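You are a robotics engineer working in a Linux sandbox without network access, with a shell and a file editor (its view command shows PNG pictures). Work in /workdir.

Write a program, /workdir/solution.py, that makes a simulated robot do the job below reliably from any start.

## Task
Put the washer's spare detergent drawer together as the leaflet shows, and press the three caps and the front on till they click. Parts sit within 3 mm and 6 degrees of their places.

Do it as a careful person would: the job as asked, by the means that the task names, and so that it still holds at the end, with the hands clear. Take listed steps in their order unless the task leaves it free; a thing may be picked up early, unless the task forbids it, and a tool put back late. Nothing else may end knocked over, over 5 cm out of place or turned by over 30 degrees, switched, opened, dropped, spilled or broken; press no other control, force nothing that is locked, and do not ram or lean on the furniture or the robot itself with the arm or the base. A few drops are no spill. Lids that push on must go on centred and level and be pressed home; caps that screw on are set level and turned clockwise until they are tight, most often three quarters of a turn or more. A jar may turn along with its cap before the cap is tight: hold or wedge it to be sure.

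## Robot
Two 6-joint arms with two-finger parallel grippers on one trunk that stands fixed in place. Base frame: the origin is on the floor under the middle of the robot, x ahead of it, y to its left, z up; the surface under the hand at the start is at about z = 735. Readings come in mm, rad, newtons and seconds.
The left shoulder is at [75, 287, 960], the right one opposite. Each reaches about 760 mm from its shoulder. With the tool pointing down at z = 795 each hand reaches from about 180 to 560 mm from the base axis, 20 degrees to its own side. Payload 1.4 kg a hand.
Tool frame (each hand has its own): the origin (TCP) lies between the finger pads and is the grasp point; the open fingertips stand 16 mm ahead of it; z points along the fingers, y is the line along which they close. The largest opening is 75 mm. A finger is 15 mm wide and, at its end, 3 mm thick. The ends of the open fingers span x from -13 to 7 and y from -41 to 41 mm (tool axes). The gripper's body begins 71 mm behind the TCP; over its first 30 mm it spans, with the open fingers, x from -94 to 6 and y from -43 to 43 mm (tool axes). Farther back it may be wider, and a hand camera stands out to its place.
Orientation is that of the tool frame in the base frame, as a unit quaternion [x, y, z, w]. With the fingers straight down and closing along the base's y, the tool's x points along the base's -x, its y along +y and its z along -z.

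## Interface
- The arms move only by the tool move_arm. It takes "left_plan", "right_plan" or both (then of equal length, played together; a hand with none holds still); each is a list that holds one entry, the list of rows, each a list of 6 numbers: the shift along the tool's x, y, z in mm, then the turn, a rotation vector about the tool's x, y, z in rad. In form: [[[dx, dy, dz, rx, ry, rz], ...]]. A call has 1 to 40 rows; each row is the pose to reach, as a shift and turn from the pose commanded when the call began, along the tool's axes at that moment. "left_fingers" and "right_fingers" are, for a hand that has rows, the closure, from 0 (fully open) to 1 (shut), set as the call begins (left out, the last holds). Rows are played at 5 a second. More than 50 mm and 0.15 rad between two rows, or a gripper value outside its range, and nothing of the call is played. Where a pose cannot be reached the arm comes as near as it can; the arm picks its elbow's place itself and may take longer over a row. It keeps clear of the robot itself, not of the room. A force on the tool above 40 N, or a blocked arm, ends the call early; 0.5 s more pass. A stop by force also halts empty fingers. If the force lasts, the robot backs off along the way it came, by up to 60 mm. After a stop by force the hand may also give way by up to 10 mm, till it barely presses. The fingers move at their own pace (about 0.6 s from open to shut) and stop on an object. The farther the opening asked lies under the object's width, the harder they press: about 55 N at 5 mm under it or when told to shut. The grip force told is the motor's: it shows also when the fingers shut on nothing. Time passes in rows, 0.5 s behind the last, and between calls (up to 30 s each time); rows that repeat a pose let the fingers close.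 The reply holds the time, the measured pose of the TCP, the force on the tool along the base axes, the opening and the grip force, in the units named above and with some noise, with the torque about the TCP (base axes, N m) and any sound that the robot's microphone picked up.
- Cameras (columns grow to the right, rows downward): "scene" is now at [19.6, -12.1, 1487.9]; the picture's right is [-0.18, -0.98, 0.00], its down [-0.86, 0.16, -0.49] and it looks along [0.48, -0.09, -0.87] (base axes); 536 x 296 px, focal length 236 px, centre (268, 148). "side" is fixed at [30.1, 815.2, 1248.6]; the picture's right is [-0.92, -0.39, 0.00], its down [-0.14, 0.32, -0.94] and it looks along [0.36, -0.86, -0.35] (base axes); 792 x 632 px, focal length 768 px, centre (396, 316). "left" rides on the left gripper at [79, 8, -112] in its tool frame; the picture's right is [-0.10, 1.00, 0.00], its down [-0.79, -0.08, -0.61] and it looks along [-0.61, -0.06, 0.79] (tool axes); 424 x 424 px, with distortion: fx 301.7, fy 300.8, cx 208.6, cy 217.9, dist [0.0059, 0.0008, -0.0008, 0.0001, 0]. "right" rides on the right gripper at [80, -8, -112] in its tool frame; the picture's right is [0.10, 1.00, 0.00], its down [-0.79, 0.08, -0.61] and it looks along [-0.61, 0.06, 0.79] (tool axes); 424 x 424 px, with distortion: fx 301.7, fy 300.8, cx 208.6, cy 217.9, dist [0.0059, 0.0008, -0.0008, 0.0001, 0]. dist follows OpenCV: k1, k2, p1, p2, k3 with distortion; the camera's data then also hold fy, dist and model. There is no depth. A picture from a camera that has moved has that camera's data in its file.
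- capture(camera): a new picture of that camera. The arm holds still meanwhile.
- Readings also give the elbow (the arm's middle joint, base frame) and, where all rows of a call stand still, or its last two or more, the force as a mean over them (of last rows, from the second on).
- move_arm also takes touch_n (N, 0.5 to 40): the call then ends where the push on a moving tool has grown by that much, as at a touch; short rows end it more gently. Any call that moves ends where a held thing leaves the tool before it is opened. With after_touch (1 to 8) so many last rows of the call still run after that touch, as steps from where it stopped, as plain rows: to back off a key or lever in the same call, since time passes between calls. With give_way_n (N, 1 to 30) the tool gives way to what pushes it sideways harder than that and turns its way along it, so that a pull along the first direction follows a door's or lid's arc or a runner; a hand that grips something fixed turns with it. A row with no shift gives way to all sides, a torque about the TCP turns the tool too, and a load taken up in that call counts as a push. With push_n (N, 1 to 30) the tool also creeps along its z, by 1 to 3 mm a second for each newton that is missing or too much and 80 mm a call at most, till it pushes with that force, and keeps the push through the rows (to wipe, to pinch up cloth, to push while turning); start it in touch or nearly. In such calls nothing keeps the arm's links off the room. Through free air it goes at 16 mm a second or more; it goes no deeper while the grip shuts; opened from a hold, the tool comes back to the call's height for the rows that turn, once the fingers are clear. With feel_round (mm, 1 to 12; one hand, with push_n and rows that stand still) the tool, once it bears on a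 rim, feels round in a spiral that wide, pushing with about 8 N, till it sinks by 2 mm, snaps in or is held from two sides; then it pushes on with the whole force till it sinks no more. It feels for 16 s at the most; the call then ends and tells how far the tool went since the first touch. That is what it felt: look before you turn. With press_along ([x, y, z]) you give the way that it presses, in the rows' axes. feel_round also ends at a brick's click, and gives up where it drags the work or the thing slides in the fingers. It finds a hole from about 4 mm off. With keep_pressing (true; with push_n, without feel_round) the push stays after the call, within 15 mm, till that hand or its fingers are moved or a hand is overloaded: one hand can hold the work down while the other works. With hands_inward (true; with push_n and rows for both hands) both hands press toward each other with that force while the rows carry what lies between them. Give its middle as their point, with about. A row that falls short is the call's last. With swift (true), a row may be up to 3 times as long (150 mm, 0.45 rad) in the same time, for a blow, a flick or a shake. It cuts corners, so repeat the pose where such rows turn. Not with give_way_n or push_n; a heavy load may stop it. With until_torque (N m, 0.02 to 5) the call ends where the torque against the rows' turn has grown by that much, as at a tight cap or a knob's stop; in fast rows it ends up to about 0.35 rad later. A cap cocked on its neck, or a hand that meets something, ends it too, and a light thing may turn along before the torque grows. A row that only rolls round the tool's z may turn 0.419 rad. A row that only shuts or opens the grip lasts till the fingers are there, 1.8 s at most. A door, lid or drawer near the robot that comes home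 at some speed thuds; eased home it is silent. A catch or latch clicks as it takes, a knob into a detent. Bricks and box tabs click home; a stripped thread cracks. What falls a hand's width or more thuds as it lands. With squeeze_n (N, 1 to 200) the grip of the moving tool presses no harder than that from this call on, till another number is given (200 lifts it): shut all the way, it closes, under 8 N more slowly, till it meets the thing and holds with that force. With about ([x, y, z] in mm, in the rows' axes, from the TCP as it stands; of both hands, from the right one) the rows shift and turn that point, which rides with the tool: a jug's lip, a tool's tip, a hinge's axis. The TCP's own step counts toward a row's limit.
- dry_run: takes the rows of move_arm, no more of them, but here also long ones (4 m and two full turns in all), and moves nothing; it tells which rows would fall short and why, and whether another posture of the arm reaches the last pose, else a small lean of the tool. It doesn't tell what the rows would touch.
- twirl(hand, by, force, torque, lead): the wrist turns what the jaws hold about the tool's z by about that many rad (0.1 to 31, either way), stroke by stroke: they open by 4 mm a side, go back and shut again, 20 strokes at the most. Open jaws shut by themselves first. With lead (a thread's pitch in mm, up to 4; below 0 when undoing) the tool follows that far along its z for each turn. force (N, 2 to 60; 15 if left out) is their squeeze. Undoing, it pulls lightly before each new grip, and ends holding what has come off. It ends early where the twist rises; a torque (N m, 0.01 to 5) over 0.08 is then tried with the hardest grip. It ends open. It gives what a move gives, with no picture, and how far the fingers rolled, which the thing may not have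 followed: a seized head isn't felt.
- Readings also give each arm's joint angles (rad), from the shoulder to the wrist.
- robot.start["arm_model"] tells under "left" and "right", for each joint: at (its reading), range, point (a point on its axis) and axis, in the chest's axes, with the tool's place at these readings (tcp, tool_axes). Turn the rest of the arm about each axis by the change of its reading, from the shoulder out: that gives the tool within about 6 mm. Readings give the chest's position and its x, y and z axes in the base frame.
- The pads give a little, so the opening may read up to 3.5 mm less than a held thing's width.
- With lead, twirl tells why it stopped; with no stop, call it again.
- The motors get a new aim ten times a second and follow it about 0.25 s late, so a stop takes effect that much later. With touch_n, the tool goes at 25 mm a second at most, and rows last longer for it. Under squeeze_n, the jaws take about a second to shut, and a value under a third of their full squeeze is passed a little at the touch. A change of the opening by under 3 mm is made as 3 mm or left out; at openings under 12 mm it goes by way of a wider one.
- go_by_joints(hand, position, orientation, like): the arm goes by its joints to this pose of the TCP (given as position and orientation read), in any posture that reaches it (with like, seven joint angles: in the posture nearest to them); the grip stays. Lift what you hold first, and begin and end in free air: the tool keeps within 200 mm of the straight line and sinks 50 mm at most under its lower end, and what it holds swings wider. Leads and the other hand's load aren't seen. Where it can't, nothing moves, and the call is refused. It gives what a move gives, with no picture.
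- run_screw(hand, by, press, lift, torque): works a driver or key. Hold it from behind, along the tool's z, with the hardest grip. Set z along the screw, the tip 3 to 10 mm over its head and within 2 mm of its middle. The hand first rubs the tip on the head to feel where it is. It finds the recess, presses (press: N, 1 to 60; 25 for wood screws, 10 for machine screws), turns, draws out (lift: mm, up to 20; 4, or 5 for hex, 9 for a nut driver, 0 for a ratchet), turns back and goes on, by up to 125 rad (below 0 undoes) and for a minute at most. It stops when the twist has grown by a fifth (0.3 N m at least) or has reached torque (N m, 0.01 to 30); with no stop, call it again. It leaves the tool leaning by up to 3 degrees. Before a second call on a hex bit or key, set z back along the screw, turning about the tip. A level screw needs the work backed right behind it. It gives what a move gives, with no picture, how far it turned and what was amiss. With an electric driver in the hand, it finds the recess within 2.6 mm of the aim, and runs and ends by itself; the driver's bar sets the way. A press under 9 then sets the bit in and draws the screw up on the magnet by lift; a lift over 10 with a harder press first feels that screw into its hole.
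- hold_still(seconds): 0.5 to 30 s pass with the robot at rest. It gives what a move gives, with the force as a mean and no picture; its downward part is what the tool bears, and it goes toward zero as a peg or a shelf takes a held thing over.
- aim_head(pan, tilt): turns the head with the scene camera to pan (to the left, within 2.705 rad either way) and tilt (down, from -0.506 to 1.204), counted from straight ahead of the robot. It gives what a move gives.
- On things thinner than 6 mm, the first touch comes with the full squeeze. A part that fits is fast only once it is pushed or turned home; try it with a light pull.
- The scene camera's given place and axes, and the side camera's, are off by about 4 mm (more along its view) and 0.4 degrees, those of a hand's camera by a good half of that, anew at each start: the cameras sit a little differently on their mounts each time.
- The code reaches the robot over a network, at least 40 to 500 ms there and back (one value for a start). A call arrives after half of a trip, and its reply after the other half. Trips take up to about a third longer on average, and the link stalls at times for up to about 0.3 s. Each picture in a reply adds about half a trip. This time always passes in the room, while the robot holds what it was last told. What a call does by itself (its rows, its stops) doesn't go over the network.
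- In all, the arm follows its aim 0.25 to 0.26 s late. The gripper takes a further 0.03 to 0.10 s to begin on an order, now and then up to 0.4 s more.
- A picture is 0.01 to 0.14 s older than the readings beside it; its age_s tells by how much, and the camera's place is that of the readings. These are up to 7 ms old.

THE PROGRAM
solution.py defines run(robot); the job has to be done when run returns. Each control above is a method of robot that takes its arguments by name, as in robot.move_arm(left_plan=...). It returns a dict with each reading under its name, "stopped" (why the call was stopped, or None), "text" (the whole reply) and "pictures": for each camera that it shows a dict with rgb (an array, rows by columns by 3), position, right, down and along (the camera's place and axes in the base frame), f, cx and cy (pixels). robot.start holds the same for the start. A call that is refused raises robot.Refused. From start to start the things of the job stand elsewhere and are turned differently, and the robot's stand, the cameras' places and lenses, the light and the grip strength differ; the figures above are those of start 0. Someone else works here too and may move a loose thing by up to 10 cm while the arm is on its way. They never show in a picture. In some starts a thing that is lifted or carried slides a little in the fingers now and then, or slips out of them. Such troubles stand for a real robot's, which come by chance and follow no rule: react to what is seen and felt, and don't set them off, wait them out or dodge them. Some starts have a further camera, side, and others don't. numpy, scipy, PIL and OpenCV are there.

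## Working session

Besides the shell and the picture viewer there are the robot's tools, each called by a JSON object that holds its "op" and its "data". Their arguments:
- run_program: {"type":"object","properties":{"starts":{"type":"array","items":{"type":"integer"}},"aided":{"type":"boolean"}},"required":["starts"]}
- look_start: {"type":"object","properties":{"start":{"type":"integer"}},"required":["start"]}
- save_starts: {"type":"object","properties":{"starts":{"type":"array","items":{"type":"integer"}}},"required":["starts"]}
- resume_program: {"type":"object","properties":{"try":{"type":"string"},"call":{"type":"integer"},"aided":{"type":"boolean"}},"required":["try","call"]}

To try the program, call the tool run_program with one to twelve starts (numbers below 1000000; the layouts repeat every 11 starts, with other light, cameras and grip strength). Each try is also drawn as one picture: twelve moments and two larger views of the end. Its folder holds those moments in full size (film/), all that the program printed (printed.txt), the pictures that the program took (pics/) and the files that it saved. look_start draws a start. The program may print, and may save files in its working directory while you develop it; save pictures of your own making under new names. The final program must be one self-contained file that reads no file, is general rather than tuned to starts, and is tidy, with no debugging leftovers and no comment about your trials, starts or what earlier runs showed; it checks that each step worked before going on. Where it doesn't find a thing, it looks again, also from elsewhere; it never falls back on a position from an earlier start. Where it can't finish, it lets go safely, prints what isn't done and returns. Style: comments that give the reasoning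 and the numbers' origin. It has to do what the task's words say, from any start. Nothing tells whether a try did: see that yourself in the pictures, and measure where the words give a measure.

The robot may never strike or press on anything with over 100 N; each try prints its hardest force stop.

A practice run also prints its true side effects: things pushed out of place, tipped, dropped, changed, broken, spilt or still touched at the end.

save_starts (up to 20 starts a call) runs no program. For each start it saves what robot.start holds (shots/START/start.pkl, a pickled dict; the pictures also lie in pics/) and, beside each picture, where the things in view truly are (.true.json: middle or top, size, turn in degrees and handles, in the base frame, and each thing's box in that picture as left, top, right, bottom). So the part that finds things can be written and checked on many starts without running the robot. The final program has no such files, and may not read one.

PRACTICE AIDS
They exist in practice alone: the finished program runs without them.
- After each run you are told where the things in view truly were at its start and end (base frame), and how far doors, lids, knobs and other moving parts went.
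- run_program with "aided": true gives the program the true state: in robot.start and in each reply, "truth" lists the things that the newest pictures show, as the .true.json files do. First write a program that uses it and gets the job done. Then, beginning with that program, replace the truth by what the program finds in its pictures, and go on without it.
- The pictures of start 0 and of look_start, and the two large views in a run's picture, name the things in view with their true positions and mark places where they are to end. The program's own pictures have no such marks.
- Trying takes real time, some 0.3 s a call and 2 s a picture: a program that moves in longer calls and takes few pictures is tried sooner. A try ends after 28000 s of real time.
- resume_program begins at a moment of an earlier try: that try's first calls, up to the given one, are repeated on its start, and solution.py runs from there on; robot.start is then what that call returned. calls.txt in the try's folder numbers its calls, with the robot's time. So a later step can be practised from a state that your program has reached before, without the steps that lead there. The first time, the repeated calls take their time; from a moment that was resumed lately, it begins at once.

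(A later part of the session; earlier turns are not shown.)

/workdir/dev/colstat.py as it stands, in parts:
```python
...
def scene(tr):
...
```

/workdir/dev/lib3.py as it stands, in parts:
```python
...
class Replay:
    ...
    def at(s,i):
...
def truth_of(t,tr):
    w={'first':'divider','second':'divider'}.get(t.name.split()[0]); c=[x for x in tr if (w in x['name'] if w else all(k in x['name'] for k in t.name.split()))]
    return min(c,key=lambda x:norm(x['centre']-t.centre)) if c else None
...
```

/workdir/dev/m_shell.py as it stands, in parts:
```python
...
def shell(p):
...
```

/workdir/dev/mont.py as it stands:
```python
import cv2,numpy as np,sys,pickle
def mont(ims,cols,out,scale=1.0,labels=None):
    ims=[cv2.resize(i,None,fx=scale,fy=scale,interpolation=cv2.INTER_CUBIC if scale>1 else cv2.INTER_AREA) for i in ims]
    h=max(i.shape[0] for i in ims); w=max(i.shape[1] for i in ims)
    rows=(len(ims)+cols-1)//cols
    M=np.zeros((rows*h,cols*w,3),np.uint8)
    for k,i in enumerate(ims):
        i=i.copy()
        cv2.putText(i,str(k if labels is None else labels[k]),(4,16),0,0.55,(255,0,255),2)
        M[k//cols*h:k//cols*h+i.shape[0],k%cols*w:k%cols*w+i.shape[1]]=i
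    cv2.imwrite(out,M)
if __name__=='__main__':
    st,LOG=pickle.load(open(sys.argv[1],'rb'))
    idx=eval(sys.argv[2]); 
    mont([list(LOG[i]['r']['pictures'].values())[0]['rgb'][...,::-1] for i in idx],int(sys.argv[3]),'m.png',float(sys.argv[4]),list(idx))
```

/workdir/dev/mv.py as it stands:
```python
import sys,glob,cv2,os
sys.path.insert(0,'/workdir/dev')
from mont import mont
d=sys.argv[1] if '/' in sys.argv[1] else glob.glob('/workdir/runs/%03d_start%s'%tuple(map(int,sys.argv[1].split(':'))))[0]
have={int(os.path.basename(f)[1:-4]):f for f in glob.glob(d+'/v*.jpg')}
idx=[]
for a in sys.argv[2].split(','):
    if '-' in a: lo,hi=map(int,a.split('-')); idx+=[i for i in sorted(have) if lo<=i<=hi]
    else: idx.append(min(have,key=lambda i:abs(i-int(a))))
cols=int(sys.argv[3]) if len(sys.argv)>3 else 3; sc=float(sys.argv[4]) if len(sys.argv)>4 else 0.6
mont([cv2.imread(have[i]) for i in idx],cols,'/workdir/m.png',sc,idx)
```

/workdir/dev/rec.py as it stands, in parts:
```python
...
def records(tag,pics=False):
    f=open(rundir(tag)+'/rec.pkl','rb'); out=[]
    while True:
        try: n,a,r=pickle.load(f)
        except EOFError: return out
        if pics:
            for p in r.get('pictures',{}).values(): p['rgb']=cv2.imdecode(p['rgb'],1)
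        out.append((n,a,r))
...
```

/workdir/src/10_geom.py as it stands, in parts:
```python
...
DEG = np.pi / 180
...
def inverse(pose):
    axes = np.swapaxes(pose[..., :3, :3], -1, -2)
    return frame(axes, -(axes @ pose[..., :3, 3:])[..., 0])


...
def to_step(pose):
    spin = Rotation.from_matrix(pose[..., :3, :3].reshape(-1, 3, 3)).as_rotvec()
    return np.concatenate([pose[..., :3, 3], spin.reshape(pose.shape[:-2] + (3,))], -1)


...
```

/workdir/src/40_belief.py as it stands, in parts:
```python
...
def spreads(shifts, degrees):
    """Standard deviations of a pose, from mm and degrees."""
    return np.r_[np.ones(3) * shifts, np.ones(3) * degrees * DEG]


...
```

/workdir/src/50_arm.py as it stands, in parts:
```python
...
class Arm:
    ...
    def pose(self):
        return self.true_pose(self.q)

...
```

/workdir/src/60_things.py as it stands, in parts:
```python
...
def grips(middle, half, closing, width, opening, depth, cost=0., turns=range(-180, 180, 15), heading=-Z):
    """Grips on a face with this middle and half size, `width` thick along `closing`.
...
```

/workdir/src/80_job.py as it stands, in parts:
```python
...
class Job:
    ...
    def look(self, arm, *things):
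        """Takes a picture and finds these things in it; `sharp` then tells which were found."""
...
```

View /workdir/m.png

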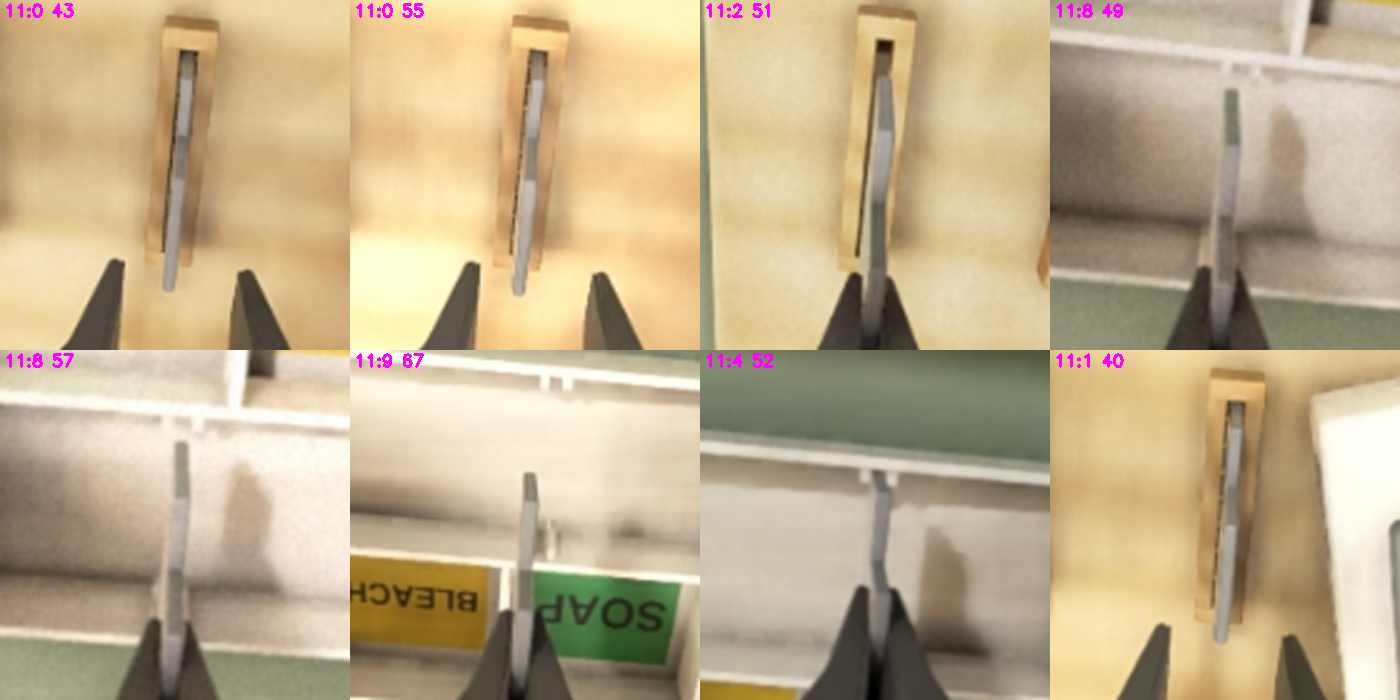

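```bash
cd /workdir; grep -v "follow \(green\|yellow\|blue\|front\)" runs/011_start3/log.txt | sed -n 38,140p | cut -c1-190; cd dev; python3 - <<'EOF'
from lib3 import *
rp=Replay('11:3'); print(rp.scene.arms[1].limits/DEG, rp.scene.arms[0].limits/DEG)
EOF
```

```text
 47  116       follow first divider 0.60 jump 0.7 0.7
 49  120       follow shell 0.76 jump 2.2 0.7
 49  120       follow first divider 0.57 jump 0.3 0.1
 49  120       ASTRAY
 49  120       follow first divider 0.66 jump 1.2 2.2
 50  124    settle [-2.04 -1.91 -0.83] [ 0.12 -0.2  -0.01 -0.43 -0.12 -0.15] [ 0.07 -0.12 -0.   -0.26 -0.07 -0.09]
 51  127    settle [-0.19 -1.13 -1.02] [ 0.12  0.05 -0.35  0.25  0.05 -0.26] [ 0.14 -0.09 -0.21 -0.11 -0.04 -0.25]
 52  130    settle [0.81 0.8  0.48] [-0.11 -0.18  0.44 -0.28  0.16 -0.03] [ 0.07 -0.2   0.05 -0.27  0.05 -0.27]
 53  130       follow shell 0.69 jump 2.6 0.2
 53  130       follow first divider 0.75 jump 0.6 0.2
 53  130    offset [-1.46 -1.56  3.99 -0.15  0.28  0.14]
 54  134    settle [-1.53  0.66 -0.2 ] [ 0.01 -0.01 -0.1   0.01 -0.42  0.03] [ 0.08 -0.2  -0.01 -0.27 -0.2  -0.25]
 55  137    settle [ 0.61 -0.45 -0.13] [ 0.01  0.22 -0.33  0.35  0.19 -0.09] [ 0.08 -0.07 -0.21 -0.06 -0.09 -0.3 ]
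 56  140    settle [ 0.16 -0.05  0.61] [ 0.01 -0.03  0.2  -0.24  0.01  0.03] [ 0.09 -0.09 -0.09 -0.2  -0.08 -0.28]
 57  140       follow shell 0.72 jump 0.9 0.1
 57  140       follow first divider 0.70 jump 0.5 0.1
 57  140    offset [-0.61  0.16  3.51  0.13  0.12  0.04]
 58  142    went [ 0.7  -0.63  0.24  0.04 -0.1  -0.08]
 59  145    settle [-1.19 -0.98 -0.63] [-0.12 -0.11 -0.01 -0.18  0.17  0.2 ] [ 0.02 -0.16 -0.1  -0.31  0.02 -0.16]
 60  148    settle [ 0.2   1.9  -0.65] [ 0.05 -0.11 -0.01  0.36 -0.44  0.08] [ 0.05 -0.22 -0.11 -0.09 -0.24 -0.11]
 61  151    settle [ 1.38 -1.04  1.55] [ 0.05  0.29 -0.01 -0.13  0.4  -0.2 ] [ 0.07 -0.04 -0.11 -0.17 -0.   -0.23]
 62  151       follow shell 0.73 jump 0.6 0.1
 62  151       follow first divider 0.73 jump 0.3 0.1
 62  151    offset [-1.33 -1.13  4.48 -0.4   0.25 -0.14]
 63  154    settle [-0.31  0.51 -0.4 ] [ 0.02 -0.06 -0.04  0.13 -0.23  0.24] [ 0.09 -0.08 -0.13 -0.09 -0.14 -0.09]
 64  154       follow shell 0.73 jump 0.8 0.1
 64  154       follow first divider 0.68 jump 0.1 0.1
 64  154    offset [ 0.08 -0.15  2.91  0.08 -0.11  0.25]
 65  157    went [ 0.26  0.53 -1.57  0.12 -0.16  0.31]
 66  160    settle [-0.67  0.25  0.01] [ 0.   -0.29  0.42 -0.49 -0.13 -0.24] [ 0.09 -0.25  0.12 -0.39 -0.22 -0.23]
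 67  163    settle [ 0.8  -0.49  0.16] [-0.11  0.2  -0.21  0.23  0.41  0.03] [ 0.02 -0.13 -0.01 -0.25  0.03 -0.22]
 68  166    settle [-3.69 -0.81 -0.62] [-0.16  0.03 -0.32 -0.2  -0.21  0.03] [-0.08 -0.11 -0.2  -0.37 -0.1  -0.2 ]
 69  166       follow shell 0.73 jump 2.5 0.3
 69  166       follow first divider 0.62 jump 0.3 0.1
 69  166    offset [-1.12  1.79  2.94  0.5   0.06 -0.04]
 70  170    settle [2.38 0.68 1.25] [0.11 0.12 0.2  0.08 0.07 0.08] [-0.01 -0.04 -0.08 -0.32 -0.05 -0.16]
 71  173    settle [ 2.17 -0.62  0.88] [ 0.23  0.12  0.09  0.02  0.13 -0.04] [ 0.13  0.03 -0.03 -0.31  0.03 -0.18]
 72  176    settle [-0.04 -0.17 -1.27] [-0.05 -0.05 -0.22  0.31  0.13 -0.15] [ 0.1  -0.01 -0.16 -0.12  0.1  -0.27]
 73  176       follow shell 0.72 jump 1.0 0.2
 73  176       follow first divider 0.68 jump 0.3 0.9
 73  176    offset [0.18 1.59 1.93 0.82 0.1  0.08]
 74  179    settle [-0.63  0.95  0.71] [-0.15  0.04  0.11 -0.14 -0.05 -0.01] [ 0.01  0.02 -0.1  -0.21  0.07 -0.27]
 75  182    settle [ 0.83 -0.31  1.09] [ 0.08  0.04  0.22 -0.25  0.06  0.11] [ 0.06  0.05  0.04 -0.36  0.11 -0.21]
 76  185    settle [-1.17 -0.07 -1.37] [ 0.08 -0.07 -0.29  0.26 -0.29 -0.12] [ 0.1   0.01 -0.14 -0.2  -0.07 -0.28]
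 77  185       follow shell 0.72 jump 0.5 0.0
 77  185       follow first divider 0.72 jump 0.3 0.7
 77  185    offset [-0.18  0.4   1.98 -0.46 -0.11 -0.18]
 78  188    went [ 0.16  0.68  0.41 -0.44 -0.24 -0.18]
 79  191    settle [ 0.86 -0.22  1.15] [ 0.05  0.14  0.1  -0.13  0.1   0.09] [ 0.13  0.09 -0.08 -0.28 -0.01 -0.22]
 80  194    settle [-0.6  -0.08 -0.47] [-0.12 -0.14  0.1  -0.13  0.1   0.09] [ 0.06  0.01 -0.02 -0.35  0.05 -0.17]
 81  197    settle [-0.04 -0.33  1.38] [ 0.05  0.19  0.04 -0.24 -0.01 -0.02] [ 0.09  0.12  0.   -0.5   0.04 -0.18]
 82  197       follow shell 0.71 jump 1.0 0.1
 82  197       follow first divider 0.72 jump 0.1 0.6
 82  197    offset [-0.99 -0.86  4.2  -0.59  0.05 -0.12]
 83  200    settle [ 0.03  0.41 -1.48] [-0.03 -0.26  0.04  0.19 -0.05  0.14] [ 0.07 -0.04  0.03 -0.38  0.01 -0.1 ]
 84  200       follow shell 0.73 jump 0.6 0.1
 84  200       follow first divider 0.67 jump 0.4 0.1
 84  200    offset [ 0.86  0.32  1.9   0.12 -0.02  0.25]
 85  204    settle [-0.78  0.42 -1.12] [-0.16 -0.01 -0.25  0.29  0.08 -0.31] [-0.03 -0.05 -0.13 -0.21  0.06 -0.28]
 86  207    settle [ 0.72 -0.27  1.68] [ 0.07  0.1   0.27 -0.36  0.03  0.25] [ 0.02  0.01  0.04 -0.43  0.08 -0.13]
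 87  210    settle [ 0.58 -1.46  2.01] [ 0.19  0.21  0.16 -0.48  0.08  0.08] [ 0.13  0.14  0.14 -0.71  0.13 -0.08]
 88  210       follow shell 0.73 jump 0.5 0.1
 88  210       follow first divider 0.68 jump 0.1 0.1
 88  210    offset [-1.98 -0.73  4.94 -0.04  0.16 -0.18]
 89  213    settle [-1.3   1.12 -1.81] [-0.07 -0.09 -0.36  0.49 -0.29 -0.34] [ 0.09  0.09 -0.08 -0.42 -0.05 -0.29]
 90  216    settle [ 0.36  0.46 -1.36] [-0.12 -0.03 -0.24  0.49  0.18 -0.06] [ 0.01  0.07 -0.23 -0.13  0.06 -0.32]
 91  216       follow shell 0.71 jump 1.2 0.2
 91  216       follow first divider 0.71 jump 0.2 0.1
 91  216    offset [ 1.29  0.48  1.98 -0.09 -0.08  0.21]
 92  220    settle [ 0.87 -1.81  2.08] [ 0.2   0.13  0.32 -0.64  0.17  0.17] [ 0.13  0.15 -0.04 -0.51  0.16 -0.22]
 93  223    settle [ 0.11 -0.85  2.13] [ 0.08  0.13  0.32 -0.64  0.06  0.  ] [ 0.18  0.23  0.15 -0.89  0.2  -0.22]
 94  226    settle [ 0.56 -2.68  1.93] [ 0.25  0.02  0.43 -0.87  0.17  0.39] [ 0.33  0.24  0.41 -1.41  0.3   0.02]
 95  226       follow shell 0.73 jump 0.6 0.1
 95  226       follow first divider 0.71 jump 0.3 0.4
 95  226    offset [-3.19 -0.9   5.3  -0.15  0.49  0.17]
 96  229    settle [ 0.16 -1.66  1.85] [-0.    0.3   0.02 -0.41  0.36  0.04] [ 0.33  0.42  0.42 -1.66  0.52  0.04]
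 97  232    settle [ 0.22 -1.23  2.28] [ 0.17  0.53 -0.26 -0.15  0.05 -0.24] [ 0.43  0.73  0.27 -1.75  0.55 -0.1 ]
 98  236    settle [ 0.47 -0.53  1.84] [-0.    0.18  0.2  -0.38  0.16  0.21] [ 0.43  0.84  0.39 -1.97  0.64  0.02]
 99  236       follow shell 0.74 jump 0.9 0.1
 99  236       follow first divider 0.65 jump 0.2 0.4
 99  236    offset [-0.98 -1.52  5.16 -0.56  0.19  0.23]
100  239    settle [2.68 0.85 2.5 ] [ 0.12 -0.02  0.73 -0.52  0.08 -0.  ] [ 0.51  0.83  0.83 -2.    0.69  0.02]
101  242    settle [-0.3  -2.59  1.19] [ 0.12  0.15  0.03 -0.52  0.25  0.17] [ 0.58  0.92  0.85 -2.    0.84  0.12]
102  245    settle [-3.14 -2.71 -1.02] [ 0.07 -0.02 -0.37 -0.25 -0.15  0.4 ] [ 0.62  0.9   0.63 -2.    0.75  0.36]
103  245       follow shell 0.74 jump 0.2 0.1
103  245       follow first divider 0.72 jump 0.6 1.1
103  245    offset [-2.52  1.88  2.05 -0.56  0.27  0.41]
103  245 TROUBLE the first divider won't go in
106  252       follow first divider 0.44 jump 0.5 0.1
108  255       follow first divider 0.50 jump 0.2 0.1
109  258    lower 0 16.2
109  258    set down [-1.   4.3 14.2  0.7  0.1  0. ]
112  262       follow first divider 0.01 jump 0.2 1.4
112  262       hunt first divider 0.35 False ()
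115  273       follow shell 0.71 jump 2.3 0.2
115  273       follow first divider 0.12 jump 11.1 1.9
115  273       hunt first divider 0.4 True (True,)
115  273       follow first divider 0.58 jump 1.1 4.5
115  273 PART second divider
117  279       follow second divider 0.41 jump 9.0 1.0
117  279       ASTRAY
117  279       follow second divider 0.46 jump 7.5 10.7
117  279   hop second divider right 1.7 2.7 lean 10 last True [312.  29. 738.]
[[-148.  -88.    2.  -88.  -88. -118.]
 [ 173.  118.  175.   88.   88.  118.]] [[-173.  -88.    2.  -88.  -88. -118.]
 [ 148.  118.  175.   88.   88.  118.]]
```

```bash
cd /workdir; ls runs | cut -d_ -f1 | uniq -c; grep -l feel_round runs/*/calls.txt 2>/dev/null | head; ls runs/009_start*/ | head -30; grep -h "settle\|offset\|went" runs/009_start*/log.txt | head -60 | cut -c1-150; cat dev/e1.py
```

```text
      1 002
      1 003
      1 004
      1 005
      3 006
      1 007
     12 008
      2 009
      2 010
     11 011
runs/009_start4/:
calls.txt
film
film.png
pics
printed.txt
rec.pkl
solution.py
v008.jpg
v010.jpg
v013.jpg
v016.jpg
v018.jpg
v023.jpg
v025.jpg
v032.jpg
v035.jpg
v037.jpg
v039.jpg
v041.jpg
v046.jpg
v048.jpg
v051.jpg
v053.jpg
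v059.jpg
v065.jpg
v068.jpg
v070.jpg
v076.jpg
v079.jpg

def real_run(robot):
    job = Job(robot); sc = job.scene; job.begin(); L, R = job.arms
    job.park(L)
    job.travel(R, R.solve(frame(DOWN, (330, -200, 860))))
    rng = np.random.default_rng(int(abs(R.q[0]) * 1e4)); out = []
    for arm in (R,):
        n = 0
        while n < 330:
            lean = rng.uniform(0, 52) * DEG; b = rng.uniform(0, 6.3)
            T = frame(rz(b) @ ry(lean) @ rz(-b) @ DOWN @ rz(rng.uniform(0, 6.3)), (rng.uniform(190, 360), rng.uniform(-520, 300), rng.uniform(748, 880)))
            q = arm.backward(T)
            if arm.slack(q) < 4 * DEG: continue
            B = hand_balls(50); P = carry(T, B[:, :3])
            g = (np.hypot(np.maximum(P[:, 0] - 135, 0), np.maximum(P[:, 2] - 895, 0)) - B[:, 3]).min()
            if not (-15 < g < 45 or (T[1, 3] > 120 and rng.random() < 0.3)): continue
            way = arm.forward(np.linspace(arm.q, q, 5)[1:])
            try: t = robot.dry_run(right_plan=[to_step(inverse(arm.command) @ way).round(5).tolist()])['text']
            except robot.Refused as e: t = 'REFUSED ' + str(e)
            out.append((T, q, t)); n += 1
    pickle.dump(out, open('dry.pkl', 'wb'))
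    res = []
    for place in ((300, 0, 830), (330, -100, 830), (270, 80, 830)):
        for inc in (0.05, 0.1, 0.2, 0.1):
            goal = R.solve(frame(DOWN, place)); S = np.sign(APPROACH)
            R.move([goal - 3 * DEG * APPROACH])
            c = goal + friction(goal) * S
            R.play(c - np.outer(0.6 ** np.arange(7), 2.4 * DEG * APPROACH)); c = c - 0.6 ** 6 * 2.4 * DEG * APPROACH
            tr = [(c, R.q, R.read_pose())]
            R.play([c] * 4); tr.append((c, R.q, R.read_pose()))
            for k in range(8):
                R.play([c + 0.5 * inc * DEG * S, c + inc * DEG * S]); c = c + inc * DEG * S
                tr.append((c, R.q, R.read_pose()))
            res.append((inc, tr))
    pickle.dump(res, open('creep.pkl', 'wb'))
    f = sc.front
    job.set_down(job.convey(f, lambda: plan(sc, f, spare_places(sc, f, [f.rests[2]]))))
    shots = []
    for yaw in range(0, 360, 30):
        for h, lean in ((-40, 50), (0, 50), (40, 45)):
            axes = f.pose[:3, :3] @ f.rests[2].T @ rz(yaw * DEG) @ ry(-lean * DEG) @ DOWN
            T = frame(axes, f.centre + Z * (h + 45)) @ shift(z=-110)
            q = R.solve(T)
            if R.slack(q) < 4 * DEG or gaps(sc, T[None], hand_balls(75))[0] < 15 or T[0, 3] < 230: continue
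            job.travel(R, q, 75); job.look(R, f); shots.append((DEV.calls, yaw, h, f.seen_from(R.camera)[0]))
    pickle.dump(shots, open('shots.pkl', 'wb'))grep: runs/009_start*/log.txt: No such file or directory
```

```bash
cd /workdir; for s in 0 1 2 3 4 5 6 7 8 9 10; do echo "== $s"; grep -h "offset\|went\|TROUBLE\|lowered\|rests" runs/011_start$s/log.txt | head -16 | cut -c1-90; done
```

```text
== 0
 76  189 TROUBLE the first divider is not to be seen
108  261 TROUBLE the second divider doesn't keep still
143  342 TROUBLE the second divider doesn't keep still
148  351 TROUBLE the first divider is not to be seen
180  425 TROUBLE the second divider doesn't keep still
185  434 TROUBLE the first divider is not to be seen
219  508 TROUBLE the second divider doesn't keep still
224  519 TROUBLE the first divider is not to be seen
254  586 TROUBLE the second divider doesn't keep still
259  595 TROUBLE the first divider is not to be seen
== 1
 65  155    offset [-1.17 -0.72  2.49  0.3   0.09 -0.14]
 69  165    offset [-0.12  0.2   3.47  0.15 -0.26 -0.1 ]
 70  167    went [-0.05  0.03 -2.92  0.14 -0.26 -0.1 ]
 72  170    offset [-0.24 -0.61  3.12  0.27  0.06  0.22]
 73  172    went [-0.35 -0.53 -2.83  0.3   0.08  0.22]
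 77  182    offset [-0.2   0.07  3.93 -0.18 -0.18  0.27]
 78  184    went [-0.37  0.22 -2.43 -0.12 -0.13  0.27]
 82  193    offset [-1.34 -0.93  3.84 -2.77  0.42  0.52]
 86  203    offset [-4.06 -2.6   3.99 -0.23  0.37 -0.26]
 90  212    offset [-1.   -1.88  2.53 -0.13  0.08  0.11]
 94  222    offset [ 1.62 -2.36  1.95 -0.26 -0.09  0.03]
 97  228    offset [ 0.25 -0.17 -0.32 -0.02  0.11  0.06]
 98  231    went [ 0.22 -0.17 -4.55 -0.    0.12  0.06]
 99  234    lowered [-0.3   1.16  0.49  0.25  0.07  0.27]
102  238    rests [-0.88  0.47  2.91 -0.63 -0.18 -0.71] False
115  261    rests [-1.69  0.99  2.06  1.02 -0.33  0.45] False
== 2
 51  123 TROUBLE the second divider doesn't lie in the fingers as it should
 92  226 TROUBLE the first divider is not to be seen
110  270 TROUBLE the first divider is not to be seen
115  281 TROUBLE the second divider is not to be seen
132  322 TROUBLE the first divider is not to be seen
137  332 TROUBLE the second divider is not to be seen
154  372 TROUBLE the first divider is not to be seen
159  384 TROUBLE the second divider is not to be seen
176  425 TROUBLE the first divider is not to be seen
181  435 TROUBLE the second divider is not to be seen
== 3
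 53  130    offset [-1.46 -1.56  3.99 -0.15  0.28  0.14]
 57  140    offset [-0.61  0.16  3.51  0.13  0.12  0.04]
 58  142    went [ 0.7  -0.63  0.24  0.04 -0.1  -0.08]
 62  151    offset [-1.33 -1.13  4.48 -0.4   0.25 -0.14]
 64  154    offset [ 0.08 -0.15  2.91  0.08 -0.11  0.25]
 65  157    went [ 0.26  0.53 -1.57  0.12 -0.16  0.31]
 69  166    offset [-1.12  1.79  2.94  0.5   0.06 -0.04]
 73  176    offset [0.18 1.59 1.93 0.82 0.1  0.08]
 77  185    offset [-0.18  0.4   1.98 -0.46 -0.11 -0.18]
 78  188    went [ 0.16  0.68  0.41 -0.44 -0.24 -0.18]
 82  197    offset [-0.99 -0.86  4.2  -0.59  0.05 -0.12]
 84  200    offset [ 0.86  0.32  1.9   0.12 -0.02  0.25]
 88  210    offset [-1.98 -0.73  4.94 -0.04  0.16 -0.18]
 91  216    offset [ 1.29  0.48  1.98 -0.09 -0.08  0.21]
 95  226    offset [-3.19 -0.9   5.3  -0.15  0.49  0.17]
 99  236    offset [-0.98 -1.52  5.16 -0.56  0.19  0.23]
== 4
 56  132    offset [ 1.47  1.64  4.53  1.03  0.1  -0.13]
 60  141    offset [ 0.69  1.67  5.86  0.46  0.01 -0.26]
 64  151    offset [-0.52 -1.37  4.34 -1.29  0.28 -0.29]
 68  160    offset [ 0.74 10.14  7.77 15.64  0.01  0.56]
 70  162 TROUBLE the right arm halted: out of reach
 75  168 TROUBLE the right arm halted: out of reach
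 95  211    offset [ 0.47  0.52  0.7  -0.    0.06  0.04]
 96  213    went [-0.04  1.08 -3.71  0.11  0.17  0.04]
100  222    offset [ 0.47 -1.09  2.32 -0.94  0.06  0.32]
103  229    offset [ 0.37 -0.84  3.33 -0.98  0.12 -0.04]
105  232    offset [ 0.02 -1.03  2.45 -0.77 -0.    0.04]
109  242    offset [ 0.29 -1.26  3.88 -0.87  0.03 -0.05]
113  251    offset [ 0.82 -1.26  3.36 -0.97 -0.07  0.17]
117  261    offset [-1.25 -1.13  2.62 -0.91  0.08 -0.  ]
119  265    offset [ 0.13 11.8   3.72 16.31 -0.1   0.49]
123  274    offset [ 2.08  0.97  0.91  0.19  0.07 -0.3 ]
== 5
 54  148    offset [-0.53 -0.54  3.15 -0.07  0.04  0.25]
 55  151    went [ 0.09 -0.7  -4.53 -0.08 -0.1   0.27]
 56  153    lowered [-0.17 -2.43 26.58 -0.88 -0.01  0.27]
 59  159    rests [ 2.97 -8.84 31.37  5.86  3.73  5.29] False
 59  159 TROUBLE the first divider isn't home
 79  208    offset [-3.25 -5.31  3.77 -0.75  0.09 -0.24]
 83  219    offset [ 1.84  2.36 11.27  3.22 -0.17  0.73]
 87  229    offset [-3.12 -1.76  6.94 -0.1   0.13 -0.04]
 91  241    offset [-2.75 -1.64  5.05 -0.91  0.26  0.17]
 95  252    offset [ 0.57 -2.34  4.95 -1.16 -0.03 -0.48]
 99  264    offset [-1.59 -5.7   0.7  -3.49  0.1   0.43]
103  276    offset [ 0.98  0.19 -2.77 -0.72  0.07  0.22]
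107  288    offset [ 2.59 -2.7  -1.1  -0.46 -0.31 -0.35]
111  298    offset [-0.14  1.88  2.78  3.76  0.17 -0.63]
115  309    offset [-0.42 -5.45 -3.82 -7.49  0.19  0.72]
117  312 TROUBLE the right arm halted: out of reach
== 6
 52  123    offset [-1.62 -3.51  4.87 -0.19  0.14 -0.43]
 56  132    offset [-0.08 -0.75  3.24 -0.1  -0.12 -0.12]
 60  142    offset [-0.62  0.6   3.64  0.4   0.    0.06]
 61  144    went [-0.18  2.23 -0.68  0.58  0.05  0.  ]
 65  153    offset [-0.04 -0.14  3.66  0.02 -0.06 -0.11]
 66  155    went [-0.33  0.06 -2.88  0.07  0.01 -0.11]
 70  164    offset [-2.67  1.24  0.76  0.16  0.48 -0.02]
 74  174    offset [ 1.11 -1.9   4.02 -0.58 -0.17 -0.02]
 76  177    offset [-0.82  1.22  3.15  0.71  0.19 -0.18]
 79  184    offset [-0.08 -0.01  2.85  0.06 -0.23  0.08]
 80  186    went [ 0.26  1.12 -2.73  0.13 -0.34  0.19]
 84  195    offset [-1.7  -0.37  2.63  0.11  0.05  0.25]
 88  204    offset [-0.32 -1.19  3.25 -0.18  0.1  -0.17]
 92  214    offset [-0.73 -0.42  1.65 -0.1   0.03 -0.07]
 93  216    went [-0.53 -0.04 -2.49 -0.06 -0.1  -0.07]
 97  225    offset [ 0.35 -0.95  3.11 -0.28 -0.22  0.23]
== 7
 52  129    offset [ 0.71 -0.47  3.54  0.03 -0.14  0.26]
 53  131    went [-0.51 -0.79  1.04 -0.06  0.18  0.26]
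 57  140    offset [ 3.22  2.57  5.55  0.56 -0.19 -0.62]
 61  150    offset [ 1.22  0.62  5.59  0.63 -0.19 -0.24]
 65  159    offset [-0.39  1.08  4.25  0.97  0.03  0.21]
 67  163    offset [-0.43  3.92  3.26  3.35  0.03 -0.01]
 71  172    offset [ 1.79 21.97  4.6  12.64 -0.42 -0.19]
 79  189 TROUBLE the right arm halted: out of reach
 84  195 TROUBLE the right arm halted: out of reach
104  239    offset [ 0.7   2.04  1.81  0.25 -0.07 -0.16]
108  249    offset [-1.29  1.    4.19  0.48  0.11  0.18]
112  259    offset [ 0.49 -0.34  2.98  0.12 -0.11 -0.04]
113  261    went [-1.1   0.22 -0.52  0.16  0.14 -0.16]
116  267    offset [-0.06  0.44  3.7   0.16 -0.08 -0.13]
117  270    went [-0.11  0.25 -0.17  0.06 -0.12 -0.13]
119  273    offset [ 0.14 -0.26  3.79  0.25  0.09 -0.06]
== 8
 55  140    offset [-3.05 -1.05 79.01  0.42  0.43 -0.36]
 60  150 TROUBLE the first divider or its seat is not to be seen
 65  157 TROUBLE the right arm halted: out of reach
 87  206    offset [ 0.34 -2.39  5.48 -0.09 -0.06  0.09]
 93  218 TROUBLE the right arm halted: out of reach
 98  224 TROUBLE the right arm halted: out of reach
120  309 TROUBLE the second divider is not to be seen
142  383 TROUBLE the second divider is not to be seen
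164  460 TROUBLE the second divider is not to be seen
169  475 TROUBLE the first divider is not to be seen
183  516 TROUBLE the second divider is not to be seen
187  522 TROUBLE the first divider is not to be seen
== 9
 53  133    offset [ 5.43  2.87  5.68  0.29 -0.41 -0.37]
 57  143    offset [ 1.87  1.28  6.61  0.47 -0.41 -0.05]
 61  153    offset [ 1.28  1.5   6.57  2.28  0.07 -0.16]
 68  170 TROUBLE the first divider or its seat is not to be seen
 73  176 TROUBLE the right arm halted: out of reach
 92  218    offset [-3.61 -0.27 -2.43  0.14  0.64 -0.04]
 96  228    offset [-0.38 -0.71  2.65 -0.43  0.03  0.35]
 97  230    went [-0.36 -0.6  -8.95 -0.51 -0.04  0.35]
 98  232    lowered [ 1.1  -0.87  1.08 -0.23 -0.1   0.12]
101  237    rests [-4.08 -1.92  2.34 -0.44  1.56 -0.47] False
101  237 TROUBLE the second divider isn't home
119  278 TROUBLE the second divider doesn't lie in the fingers as it should
134  312 TROUBLE the first divider is not to be seen
151  381 TROUBLE the second divider is not to be seen
157  401 TROUBLE the first divider is not to be seen
175  470 TROUBLE the second divider is not to be seen
== 10
 54  132 TROUBLE the right arm halted: stopped in row 6 (right hand): the held thing left 
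 65  168 TROUBLE the first divider is not to be seen
 83  204    offset [ 0.99  0.98  3.54  0.09 -0.04  0.03]
 85  207    offset [ 0.31  0.17  3.46  0.17 -0.16 -0.05]
 86  210    went [-0.54 -1.5  -8.5  -0.1   0.08 -0.11]
 87  212    lowered [ 0.67 -0.86  2.54 -0.11 -0.24 -0.05]
 90  217    rests [-0.83 -0.9   4.75  0.59  1.29  1.48] False
104  240    rests [ 0.87 -1.38  1.92 -0.72  0.34  0.46] False
109  251 TROUBLE the first divider is not to be seen
113  256 TROUBLE the first divider is not to be seen
117  263 TROUBLE the first divider is not to be seen
```

```bash
cd /workdir; python3 dev/rec.py 11:4 56-70 divider; sed -n '/^ 64 /,/^ 70 /p' runs/011_start4/log.txt | cut -c1-150; python3 dev/rec.py 11:7 61-72 divider;  python3 dev/rec.py 11:1 66-103 divider | grep capt; python3 dev/mv.py 11:4 60,64,68,95,100,119 3 0.6
```

```text
56 capt r d [262, 52, 798] y-91.0 t3 d [414, -355, 772] y-91.0 t0
57 move r t135.3 rows 12 [257.3, 56.3, 825.6] F[1.1, 0.4, 3.5] w2.2 g36 
58 move r t138.3 rows 12 [254.9, 56.7, 823.2] F[0.4, -0.8, 1.5] w2.2 g36 
59 move r t141.3 rows 12 [257.1, 55.6, 825.5] F[0.4, 0.3, 2.4] w2.2 g36 
60 capt r d [262, 53, 799] y-91.0 t3 d [414, -355, 772] y-91.0 t0
61 move r t144.7 rows 12 [254.8, 56.1, 823.0] F[0.5, 0.0, 1.3] w2.2 g36 
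62 move r t147.7 rows 12 [257.0, 54.7, 825.4] F[1.8, 0.4, 4.9] w2.2 g36 
63 move r t150.7 rows 12 [255.4, 57.1, 822.9] F[1.9, 1.1, 3.4] w2.2 g36 
64 capt r d [260, 54, 796] y-91.0 t2 d [414, -355, 772] y-91.0 t0
65 move r t154.1 rows 12 [257.7, 56.7, 824.5] F[5.4, 2.3, 7.7] w2.2 g36 
66 move r t157.1 rows 12 [256.3, 56.0, 824.1] F[2.0, 1.0, 5.8] w2.2 g36 
67 move r t160.1 rows 12 [257.0, 56.8, 823.7] F[3.0, 1.4, 7.1] w2.2 g36 
68 capt r d [263, 52, 798] y-91.0 t4 d [414, -355, 772] y-91.0 t0
69 move r t161.6 rows 12 [274.5, 50.2, 852.1] F[-5.7, -5.5, -0.1] w2.2 g36 
70 go_b r t162.5 rows 0 [272.6, 49.4, 852.8] F[1.1, 1.4, -0.1] w2.2 g36 
 64  151       follow shell 0.71 jump 1.0 0.2
 64  151       follow first divider 0.65 jump 1.2 1.2
 64  151    offset [-0.52 -1.37  4.34 -1.29  0.28 -0.29]
 65  154    settle [ 2.15 -0.99  2.94] [ 0.19 -0.25  1.14 -1.2   0.27 -0.06] [ 0.23  0.18  0.34 -0.98  0.49 -0.22]
 66  157    settle [ 0.69 -1.11  2.8 ] [ 0.08  0.55 -0.28 -0.15  0.21 -0.29] [ 0.28  0.51  0.18 -1.08  0.62 -0.4 ]
 67  160    settle [ 1.86 -0.57  1.84] [ 0.19 -0.11  0.64 -0.6   0.1   0.33] [ 0.4   0.45  0.56 -1.44  0.68 -0.2 ]
 68  160       follow shell 0.71 jump 1.3 0.2
 68  160       follow first divider 0.55 jump 1.1 0.1
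 68  160       ASTRAY
 68  160       follow first divider 0.63 jump 1.8 15.7
 68  160    offset [ 0.74 10.14  7.77 15.64  0.01  0.56]
 69  162       TEXT right hand out of reach, approached as far as the arm can: row 2 (row 2: joint 4 at its end (1 is at the shoulder); short by 7.0 m
 70  162 TROUBLE the right arm halted: out of reach
61 capt r d [498, -124, 772] y-87.0 t0 d [295, -29, 799] y-93.0 t2
62 move r t153.3 rows 12 [292.7, -10.7, 825.3] F[2.2, -0.9, 9.1] w2.4 g32 
63 move r t156.3 rows 12 [292.1, -10.2, 825.0] F[1.3, -1.6, 7.7] w2.4 g32 
64 move r t159.3 rows 12 [290.6, -9.3, 824.0] F[0.9, -1.6, 7.7] w2.4 g32 
65 capt r d [498, -124, 772] y-87.0 t0 d [295, -27, 798] y-92.0 t3
66 move r t162.9 rows 12 [291.6, -9.1, 823.7] F[2.9, 0.1, 11.3] w2.4 g32 
67 capt r d [498, -124, 772] y-87.0 t0 d [296, -27, 798] y-92.0 t3
68 move r t166.5 rows 12 [290.1, -10.9, 823.2] F[2.4, -1.4, 9.4] w2.4 g31 
69 move r t169.5 rows 12 [289.5, -11.0, 822.5] F[0.8, -1.9, 8.0] w2.4 g32 
70 move r t172.5 rows 12 [290.5, -11.4, 821.9] F[3.1, -0.9, 9.6] w2.4 g32 
71 capt r d [498, -124, 772] y-87.0 t0 d [295, -29, 797] y-93.0 t5
72 move r t176.1 rows 12 [274.7, -12.6, 817.9] F[1.3, -1.9, 6.5] w2.4 g32 
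69 capt r d [324, -66, 802] y-92.0 t1 d [480, -473, 772] y-90.0 t0
72 capt r d [324, -67, 802] y-92.0 t1 d [480, -473, 772] y-90.0 t0
77 capt r d [323, -67, 803] y-92.0 t1 d [480, -473, 772] y-90.0 t0
82 capt r d [324, -68, 798] y-92.0 t3 d [480, -473, 772] y-90.0 t0
86 capt r d [326, -71, 799] y-93.0 t2 d [480, -473, 772] y-90.0 t0
90 capt r d [324, -68, 799] y-93.0 t1 d [480, -473, 772] y-90.0 t0
94 capt r d [324, -65, 799] y-93.0 t1 d [480, -473, 772] y-90.0 t0
97 capt r d [321, -66, 799] y-93.0 t1 d [480, -473, 772] y-90.0 t0
102 capt r d [319, -67, 767] y-92.0 t0 d [480, -473, 772] y-90.0 t0
```

View /workdir/m.png

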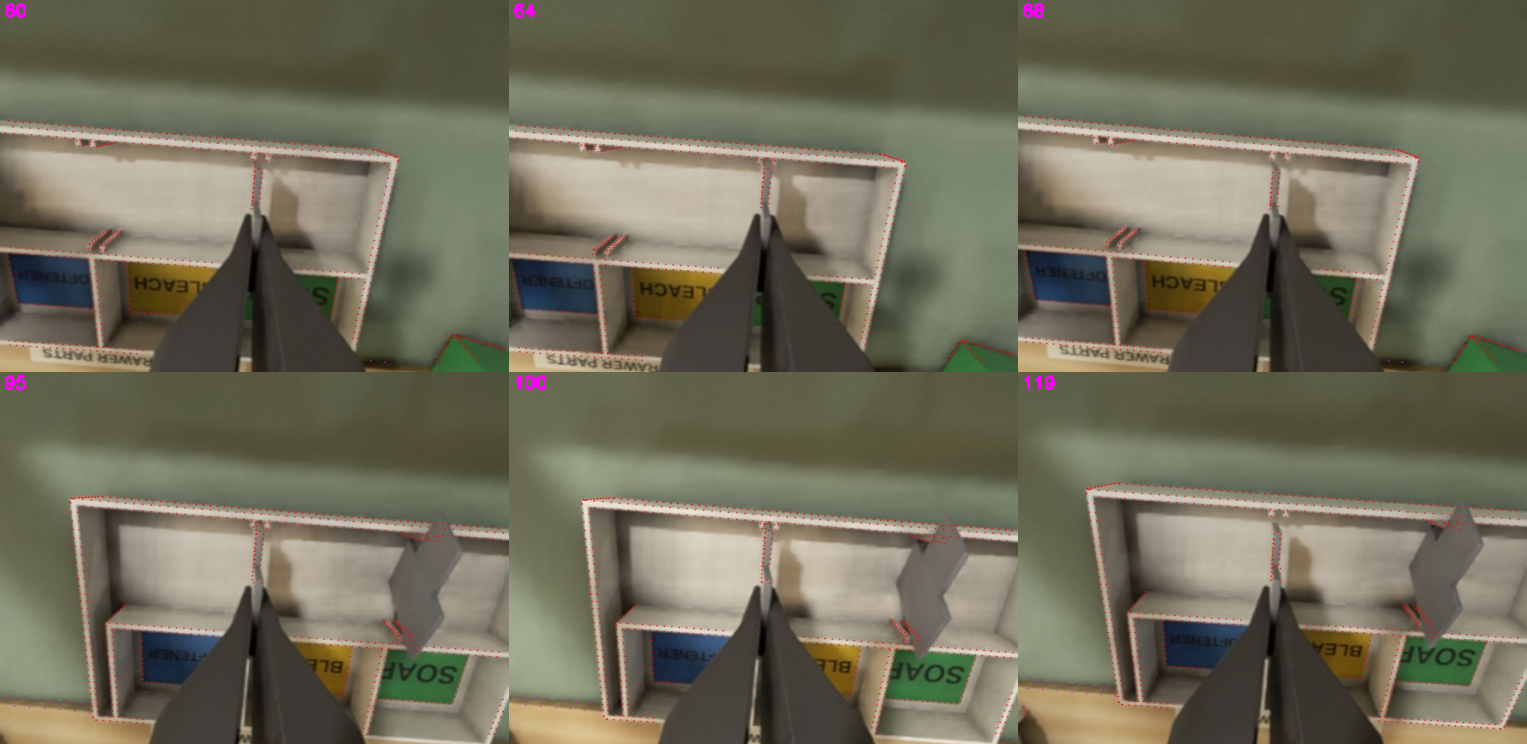

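```bash
cd /workdir/dev; python3 - <<'EOF'
from rec import *
R=records('11:4'); print(R[60][2]['truth'][:3])
EOF
cat > t6.py <<'EOF'
from lib3 import *
for st in map(int,sys.argv[1].split(',')):
    rp=Replay('11:%d'%st); sc=rp.scene; print('==',st); n=0
    for i in list(rp.snaps):
        arm,things=rp.at(i); t=things[-1]
        if t not in sc.dividers or not t.known: continue
        rp.job.look(arm,*things); tr=truth_of(t,rp.truth); ts=truth_of(sc.shell,rp.truth)
        if not tr: continue
        g=to_step(t.local@t.grips[6].tool)/spreads(1,1) if arm.held else ''
        g=(inverse(t.local)[:3,3],round(np.arcsin(t.local[2,1])/DEG,1)) if arm.held else ''
        print(i,'H' if arm.held else ' ',(t.centre-tr['centre']).round(1),'tilt',round(np.arccos(t.pose[2,2])/DEG,1),tr['tilt'],'z',tr['centre'][2],'shell',(sc.shell.centre-ts['centre']).round(1) if ts else '',g)
        n+=1
        if n>8: break
EOF
export OMP_NUM_THREADS=1; python3 t6.py 1,3,4,5,6,7,9
```

```text
[{'name': 'detergent drawer shell', 'centre': [290.0, -1.0, 753.0], 'size': [240.0, 125.0, 36.0], 'yaw': -90.0, 'tilt': 0, 'foot_top_z': [735.0, 771.0]}, {'name': 'divider', 'centre': [262.0, 53.0, 799.0], 'size': [3.0, 57.0, 56.0], 'yaw': -91.0, 'tilt': 3, 'foot_top_z': [770.0, 827.0]}, {'name': 'divider', 'centre': [414.0, -355.0, 772.0], 'size': [3.0, 57.0, 56.0], 'yaw': -91.0, 'tilt': 0, 'foot_top_z': [744.0, 800.0]}]
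== 1
38   [7.7 5.  0.2] tilt 0.7 0 z 772.0 shell [ 6.7  6.  -0.5] 
40   [7.7 5.  0.2] tilt 0.7 0 z 772.0 shell [ 6.7  6.  -0.5] 
42   [7.7 5.  0.1] tilt 0.7 0 z 772.0 shell [ 6.7  6.  -0.5] 
44   [7.7 5.  0.1] tilt 0.7 0 z 772.0 shell [ 6.7  6.  -0.5] 
46   [ 7.7  5.  -0. ] tilt 0.7 0 z 772.0 shell [ 6.7  6.  -0.5] 
48   [ 7.7  5.  -0. ] tilt 0.7 0 z 772.0 shell [ 6.7  6.  -0.5] 
50   [ 7.7  5.  -0. ] tilt 0.6 0 z 772.0 shell [ 6.7  6.  -0.5] 
52   [7.8 4.9 0. ] tilt 0.6 0 z 772.0 shell [ 6.7  6.  -0.5] 
54   [ 7.7  5.  -0. ] tilt 0.5 0 z 772.0 shell [ 6.7  6.  -0.5] 
== 3
38   [-4.  -0.7 -0.1] tilt 1.9 0 z 772.0 shell [ 0.2  1.5 -0.4] 
40   [-1.1 -1.9 -1.4] tilt 1.7 0 z 772.0 shell [ 0.3  1.5 -0.4] 
42   [-0.9 -1.8 -1.9] tilt 1.7 0 z 772.0 shell [ 0.3  1.5 -0.4] 
47 H [ 0.3 -1.1 -0.3] tilt 1.8 0 z 814.0 shell [ 0.3  1.5 -0.4] (array([-0.06,  0.95, 52.78]), np.float64(-0.1))
49 H [-0.1  1.5  1.6] tilt 1.3 1 z 818.0 shell [ 0.3  1.5 -0.4] (array([-0.26,  0.62, 51.9 ]), np.float64(0.2))
53 H [-0.8  2.1  2.1] tilt 0.4 1 z 800.0 shell [ 0.3  1.5 -0.4] (array([-0.3 ,  0.46, 51.36]), np.float64(0.3))
57 H [-0.4  1.9  2.6] tilt 0.2 1 z 799.0 shell [ 0.3  1.5 -0.4] (array([-0.3 ,  0.29, 50.93]), np.float64(0.3))
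62 H [-0.4  2.2  2.6] tilt 0.5 1 z 800.0 shell [ 0.3  1.5 -0.4] (array([-0.31,  0.19, 50.64]), np.float64(0.3))
64 H [-1.1  1.4  3. ] tilt 0.1 1 z 798.0 shell [ 0.3  1.5 -0.4] (array([-0.3 ,  0.17, 50.51]), np.float64(0.3))
== 4
41   [-0.1  2.  -0.2] tilt 0.2 0 z 772.0 shell [-1.4  3.1 -0.5] 
43   [-0.4  2.3  0.1] tilt 0.4 0 z 772.0 shell [-1.5  3.1 -0.5] 
45   [-0.4  2.3  0.3] tilt 0.4 0 z 772.0 shell [-1.5  3.1 -0.5] 
50 H [ 0.4  1.2 -0.3] tilt 0.2 0 z 815.0 shell [-1.5  3.1 -0.5] (array([-0.03, -0.81, 51.19]), np.float64(-16.3))
52 H [-1.9  3.3  1.9] tilt 2.4 1 z 817.0 shell [-1.5  3.2 -0.5] (array([-0.3 , -1.82, 50.3 ]), np.float64(-14.4))
56 H [-1.5  2.7  4.7] tilt 0.9 3 z 798.0 shell [-1.5  3.1 -0.5] (array([-0.4 , -1.5 , 48.58]), np.float64(-15.3))
60 H [-1.2  2.5  5. ] tilt 0.3 3 z 799.0 shell [-0.5  3.1 -0.5] (array([-0.45, -1.22, 47.27]), np.float64(-15.5))
64 H [-1.4  2.6  6.5] tilt 1.6 2 z 796.0 shell [-0.5  3.1 -0.5] (array([-0.51, -1.17, 46.16]), np.float64(-14.4))
68 H [-1.   3.4  6.9] tilt 15.4 4 z 798.0 shell [-0.5  3.1 -0.5] (array([-0.45,  2.2 , 45.03]), np.float64(-30.1))
== 5
39   [ 0.3 -3.9 -0.7] tilt 0.3 0 z 772.0 shell [-0.7 -4.  -0.4] 
41   [ 0.1 -3.9 -0.7] tilt 0.2 0 z 772.0 shell [-0.7 -4.  -0.4] 
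43   [-0.3 -4.9 -3.2] tilt 1.5 0 z 772.0 shell [-0.7 -4.  -0.4] 
48 H [ 1.2 -2.1 -1.1] tilt 2.3 1 z 811.0 shell [-0.7 -4.  -0.4] (array([-0.01,  4.89, 51.89]), np.float64(-15.8))
50 H [ 0.4 -2.6 -1.8] tilt 0.5 1 z 829.0 shell [-0.7 -3.9 -0.4] (array([-0.03,  4.79, 51.58]), np.float64(-15.8))
54 H [-0.4 -3.  -1.8] tilt 0.2 1 z 803.0 shell [-0.8 -3.9 -0.4] (array([-0.03,  4.74, 51.35]), np.float64(-15.9))
59   [13.9  3.1  7.2] tilt 7.2 13 z 790.0 shell [-0.4 -4.1 -0.4] 
64   [ 0.1 -4.4 -0.4] tilt 0.3 0 z 772.0 shell [ 0.2 -3.7 -0.4] 
66   [-0.1 -4.5 -0.2] tilt 0.2 0 z 772.0 shell [ 0.2 -3.6 -0.4] 
== 6
38   [-4.8 -4.2 -0.3] tilt 0.2 0 z 772.0 shell [-2.1 -1.9 -0.5] 
40   [-5.  -4.  -0.5] tilt 0.2 0 z 772.0 shell [-2.1 -1.9 -0.5] 
42   [-5.1 -3.9 -0.8] tilt 0.2 0 z 772.0 shell [-2.1 -2.  -0.5] 
46 H [-4.7 -3.2 -0.9] tilt 1.0 0 z 814.0 shell [-2.1 -2.  -0.5] (array([-0.09,  1.56, 53.49]), np.float64(-0.1))
48 H [-1.5 -1.9 -1.2] tilt 0.9 1 z 818.0 shell [-2.1 -2.  -0.4] (array([-0.28,  0.98, 52.78]), np.float64(0.9))
52 H [-2.2 -1.8 -0.3] tilt 0.0 1 z 803.0 shell [-2.  -2.  -0.4] (array([-0.3 ,  0.93, 52.42]), np.float64(0.9))
56 H [-1.7 -0.9 -1. ] tilt 0.3 1 z 802.0 shell [-2.1 -2.  -0.4] (array([-0.31,  0.93, 52.52]), np.float64(0.9))
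60 H [-1.8 -1.2 -0.6] tilt 0.7 1 z 802.0 shell [-2.1 -2.  -0.4] (array([-0.32,  0.97, 52.5 ]), np.float64(0.7))
65 H [-2.2 -1.8 -0.6] tilt 0.3 1 z 802.0 shell [-2.1 -2.  -0.4] (array([-0.33,  1.05, 52.66]), np.float64(0.7))
== 7
38   [-4.5 -0.8 -0.7] tilt 0.6 0 z 772.0 shell [-2.4 -0.5 -0.4] 
40   [-4.6 -1.  -0.9] tilt 0.4 0 z 772.0 shell [-2.4 -0.5 -0.4] 
42   [-4.6 -1.  -1. ] tilt 0.4 0 z 772.0 shell [-2.4 -0.5 -0.4] 
46 H [-4.2 -1.1  0.3] tilt 1.4 0 z 812.0 shell [-2.4 -0.5 -0.4] (array([-0.01,  1.21, 52.66]), np.float64(-0.7))
48 H [-3.4  0.1  3.2] tilt 0.8 0 z 816.0 shell [-2.5 -0.5 -0.4] (array([ 0.22, -0.09, 50.16]), np.float64(-0.1))
52 H [-4.1 -0.   3.8] tilt 0.3 1 z 798.0 shell [-2.6 -0.5 -0.4] (array([ 0.23,  0.38, 48.98]), np.float64(-0.1))
57 H [-4.3  0.5  4.8] tilt 0.4 1 z 799.0 shell [-2.6 -0.5 -0.4] (array([ 0.24,  0.76, 48.05]), np.float64(-0.5))
61 H [-4.3  0.5  4.8] tilt 0.4 2 z 799.0 shell [-2.6 -0.5 -0.4] (array([ 0.24,  0.84, 47.74]), np.float64(-1.2))
65 H [-4.   0.   4.5] tilt 0.7 3 z 798.0 shell [-2.6 -0.5 -0.4] (array([ 0.21,  0.58, 47.8 ]), np.float64(-2.0))
== 9
38   [ 4.1 -0.  -0.8] tilt 0.1 0 z 772.0 shell [ 4.4  0.3 -0.4] 
40   [ 4.2  0.1 -0.6] tilt 0.0 0 z 772.0 shell [ 4.5  0.3 -0.4] 
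42   [ 4.1  0.1 -0.6] tilt 0.1 0 z 772.0 shell [ 4.4  0.3 -0.4] 
47 H [ 5.6 -0.6 -0.3] tilt 0.5 0 z 814.0 shell [ 4.4  0.3 -0.4] (array([-0.07,  0.97, 51.77]), np.float64(0.1))
49 H [ 3.7 -0.   2.3] tilt 0.8 0 z 823.0 shell [ 4.3  0.3 -0.4] (array([ 0.11,  0.54, 48.5 ]), np.float64(-0.9))
53 H [2.9 0.2 4.9] tilt 0.4 1 z 799.0 shell [ 4.3  0.3 -0.4] (array([ 0.09,  1.32, 46.4 ]), np.float64(-1.2))
57 H [2.2 0.7 5.9] tilt 0.4 1 z 799.0 shell [ 4.3  0.3 -0.4] (array([ 0.09,  1.66, 45.26]), np.float64(-1.5))
61 H [2.5 0.1 6.8] tilt 2.0 2 z 798.0 shell [ 4.3  0.3 -0.4] (array([ 0.  ,  1.86, 44.22]), np.float64(-3.7))
65 H [0.3 0.8 6.4] tilt 0.7 7 z 796.0 shell [ 4.3  0.3 -0.4] (array([-0.  ,  1.86, 44.21]), np.float64(-3.7))
```

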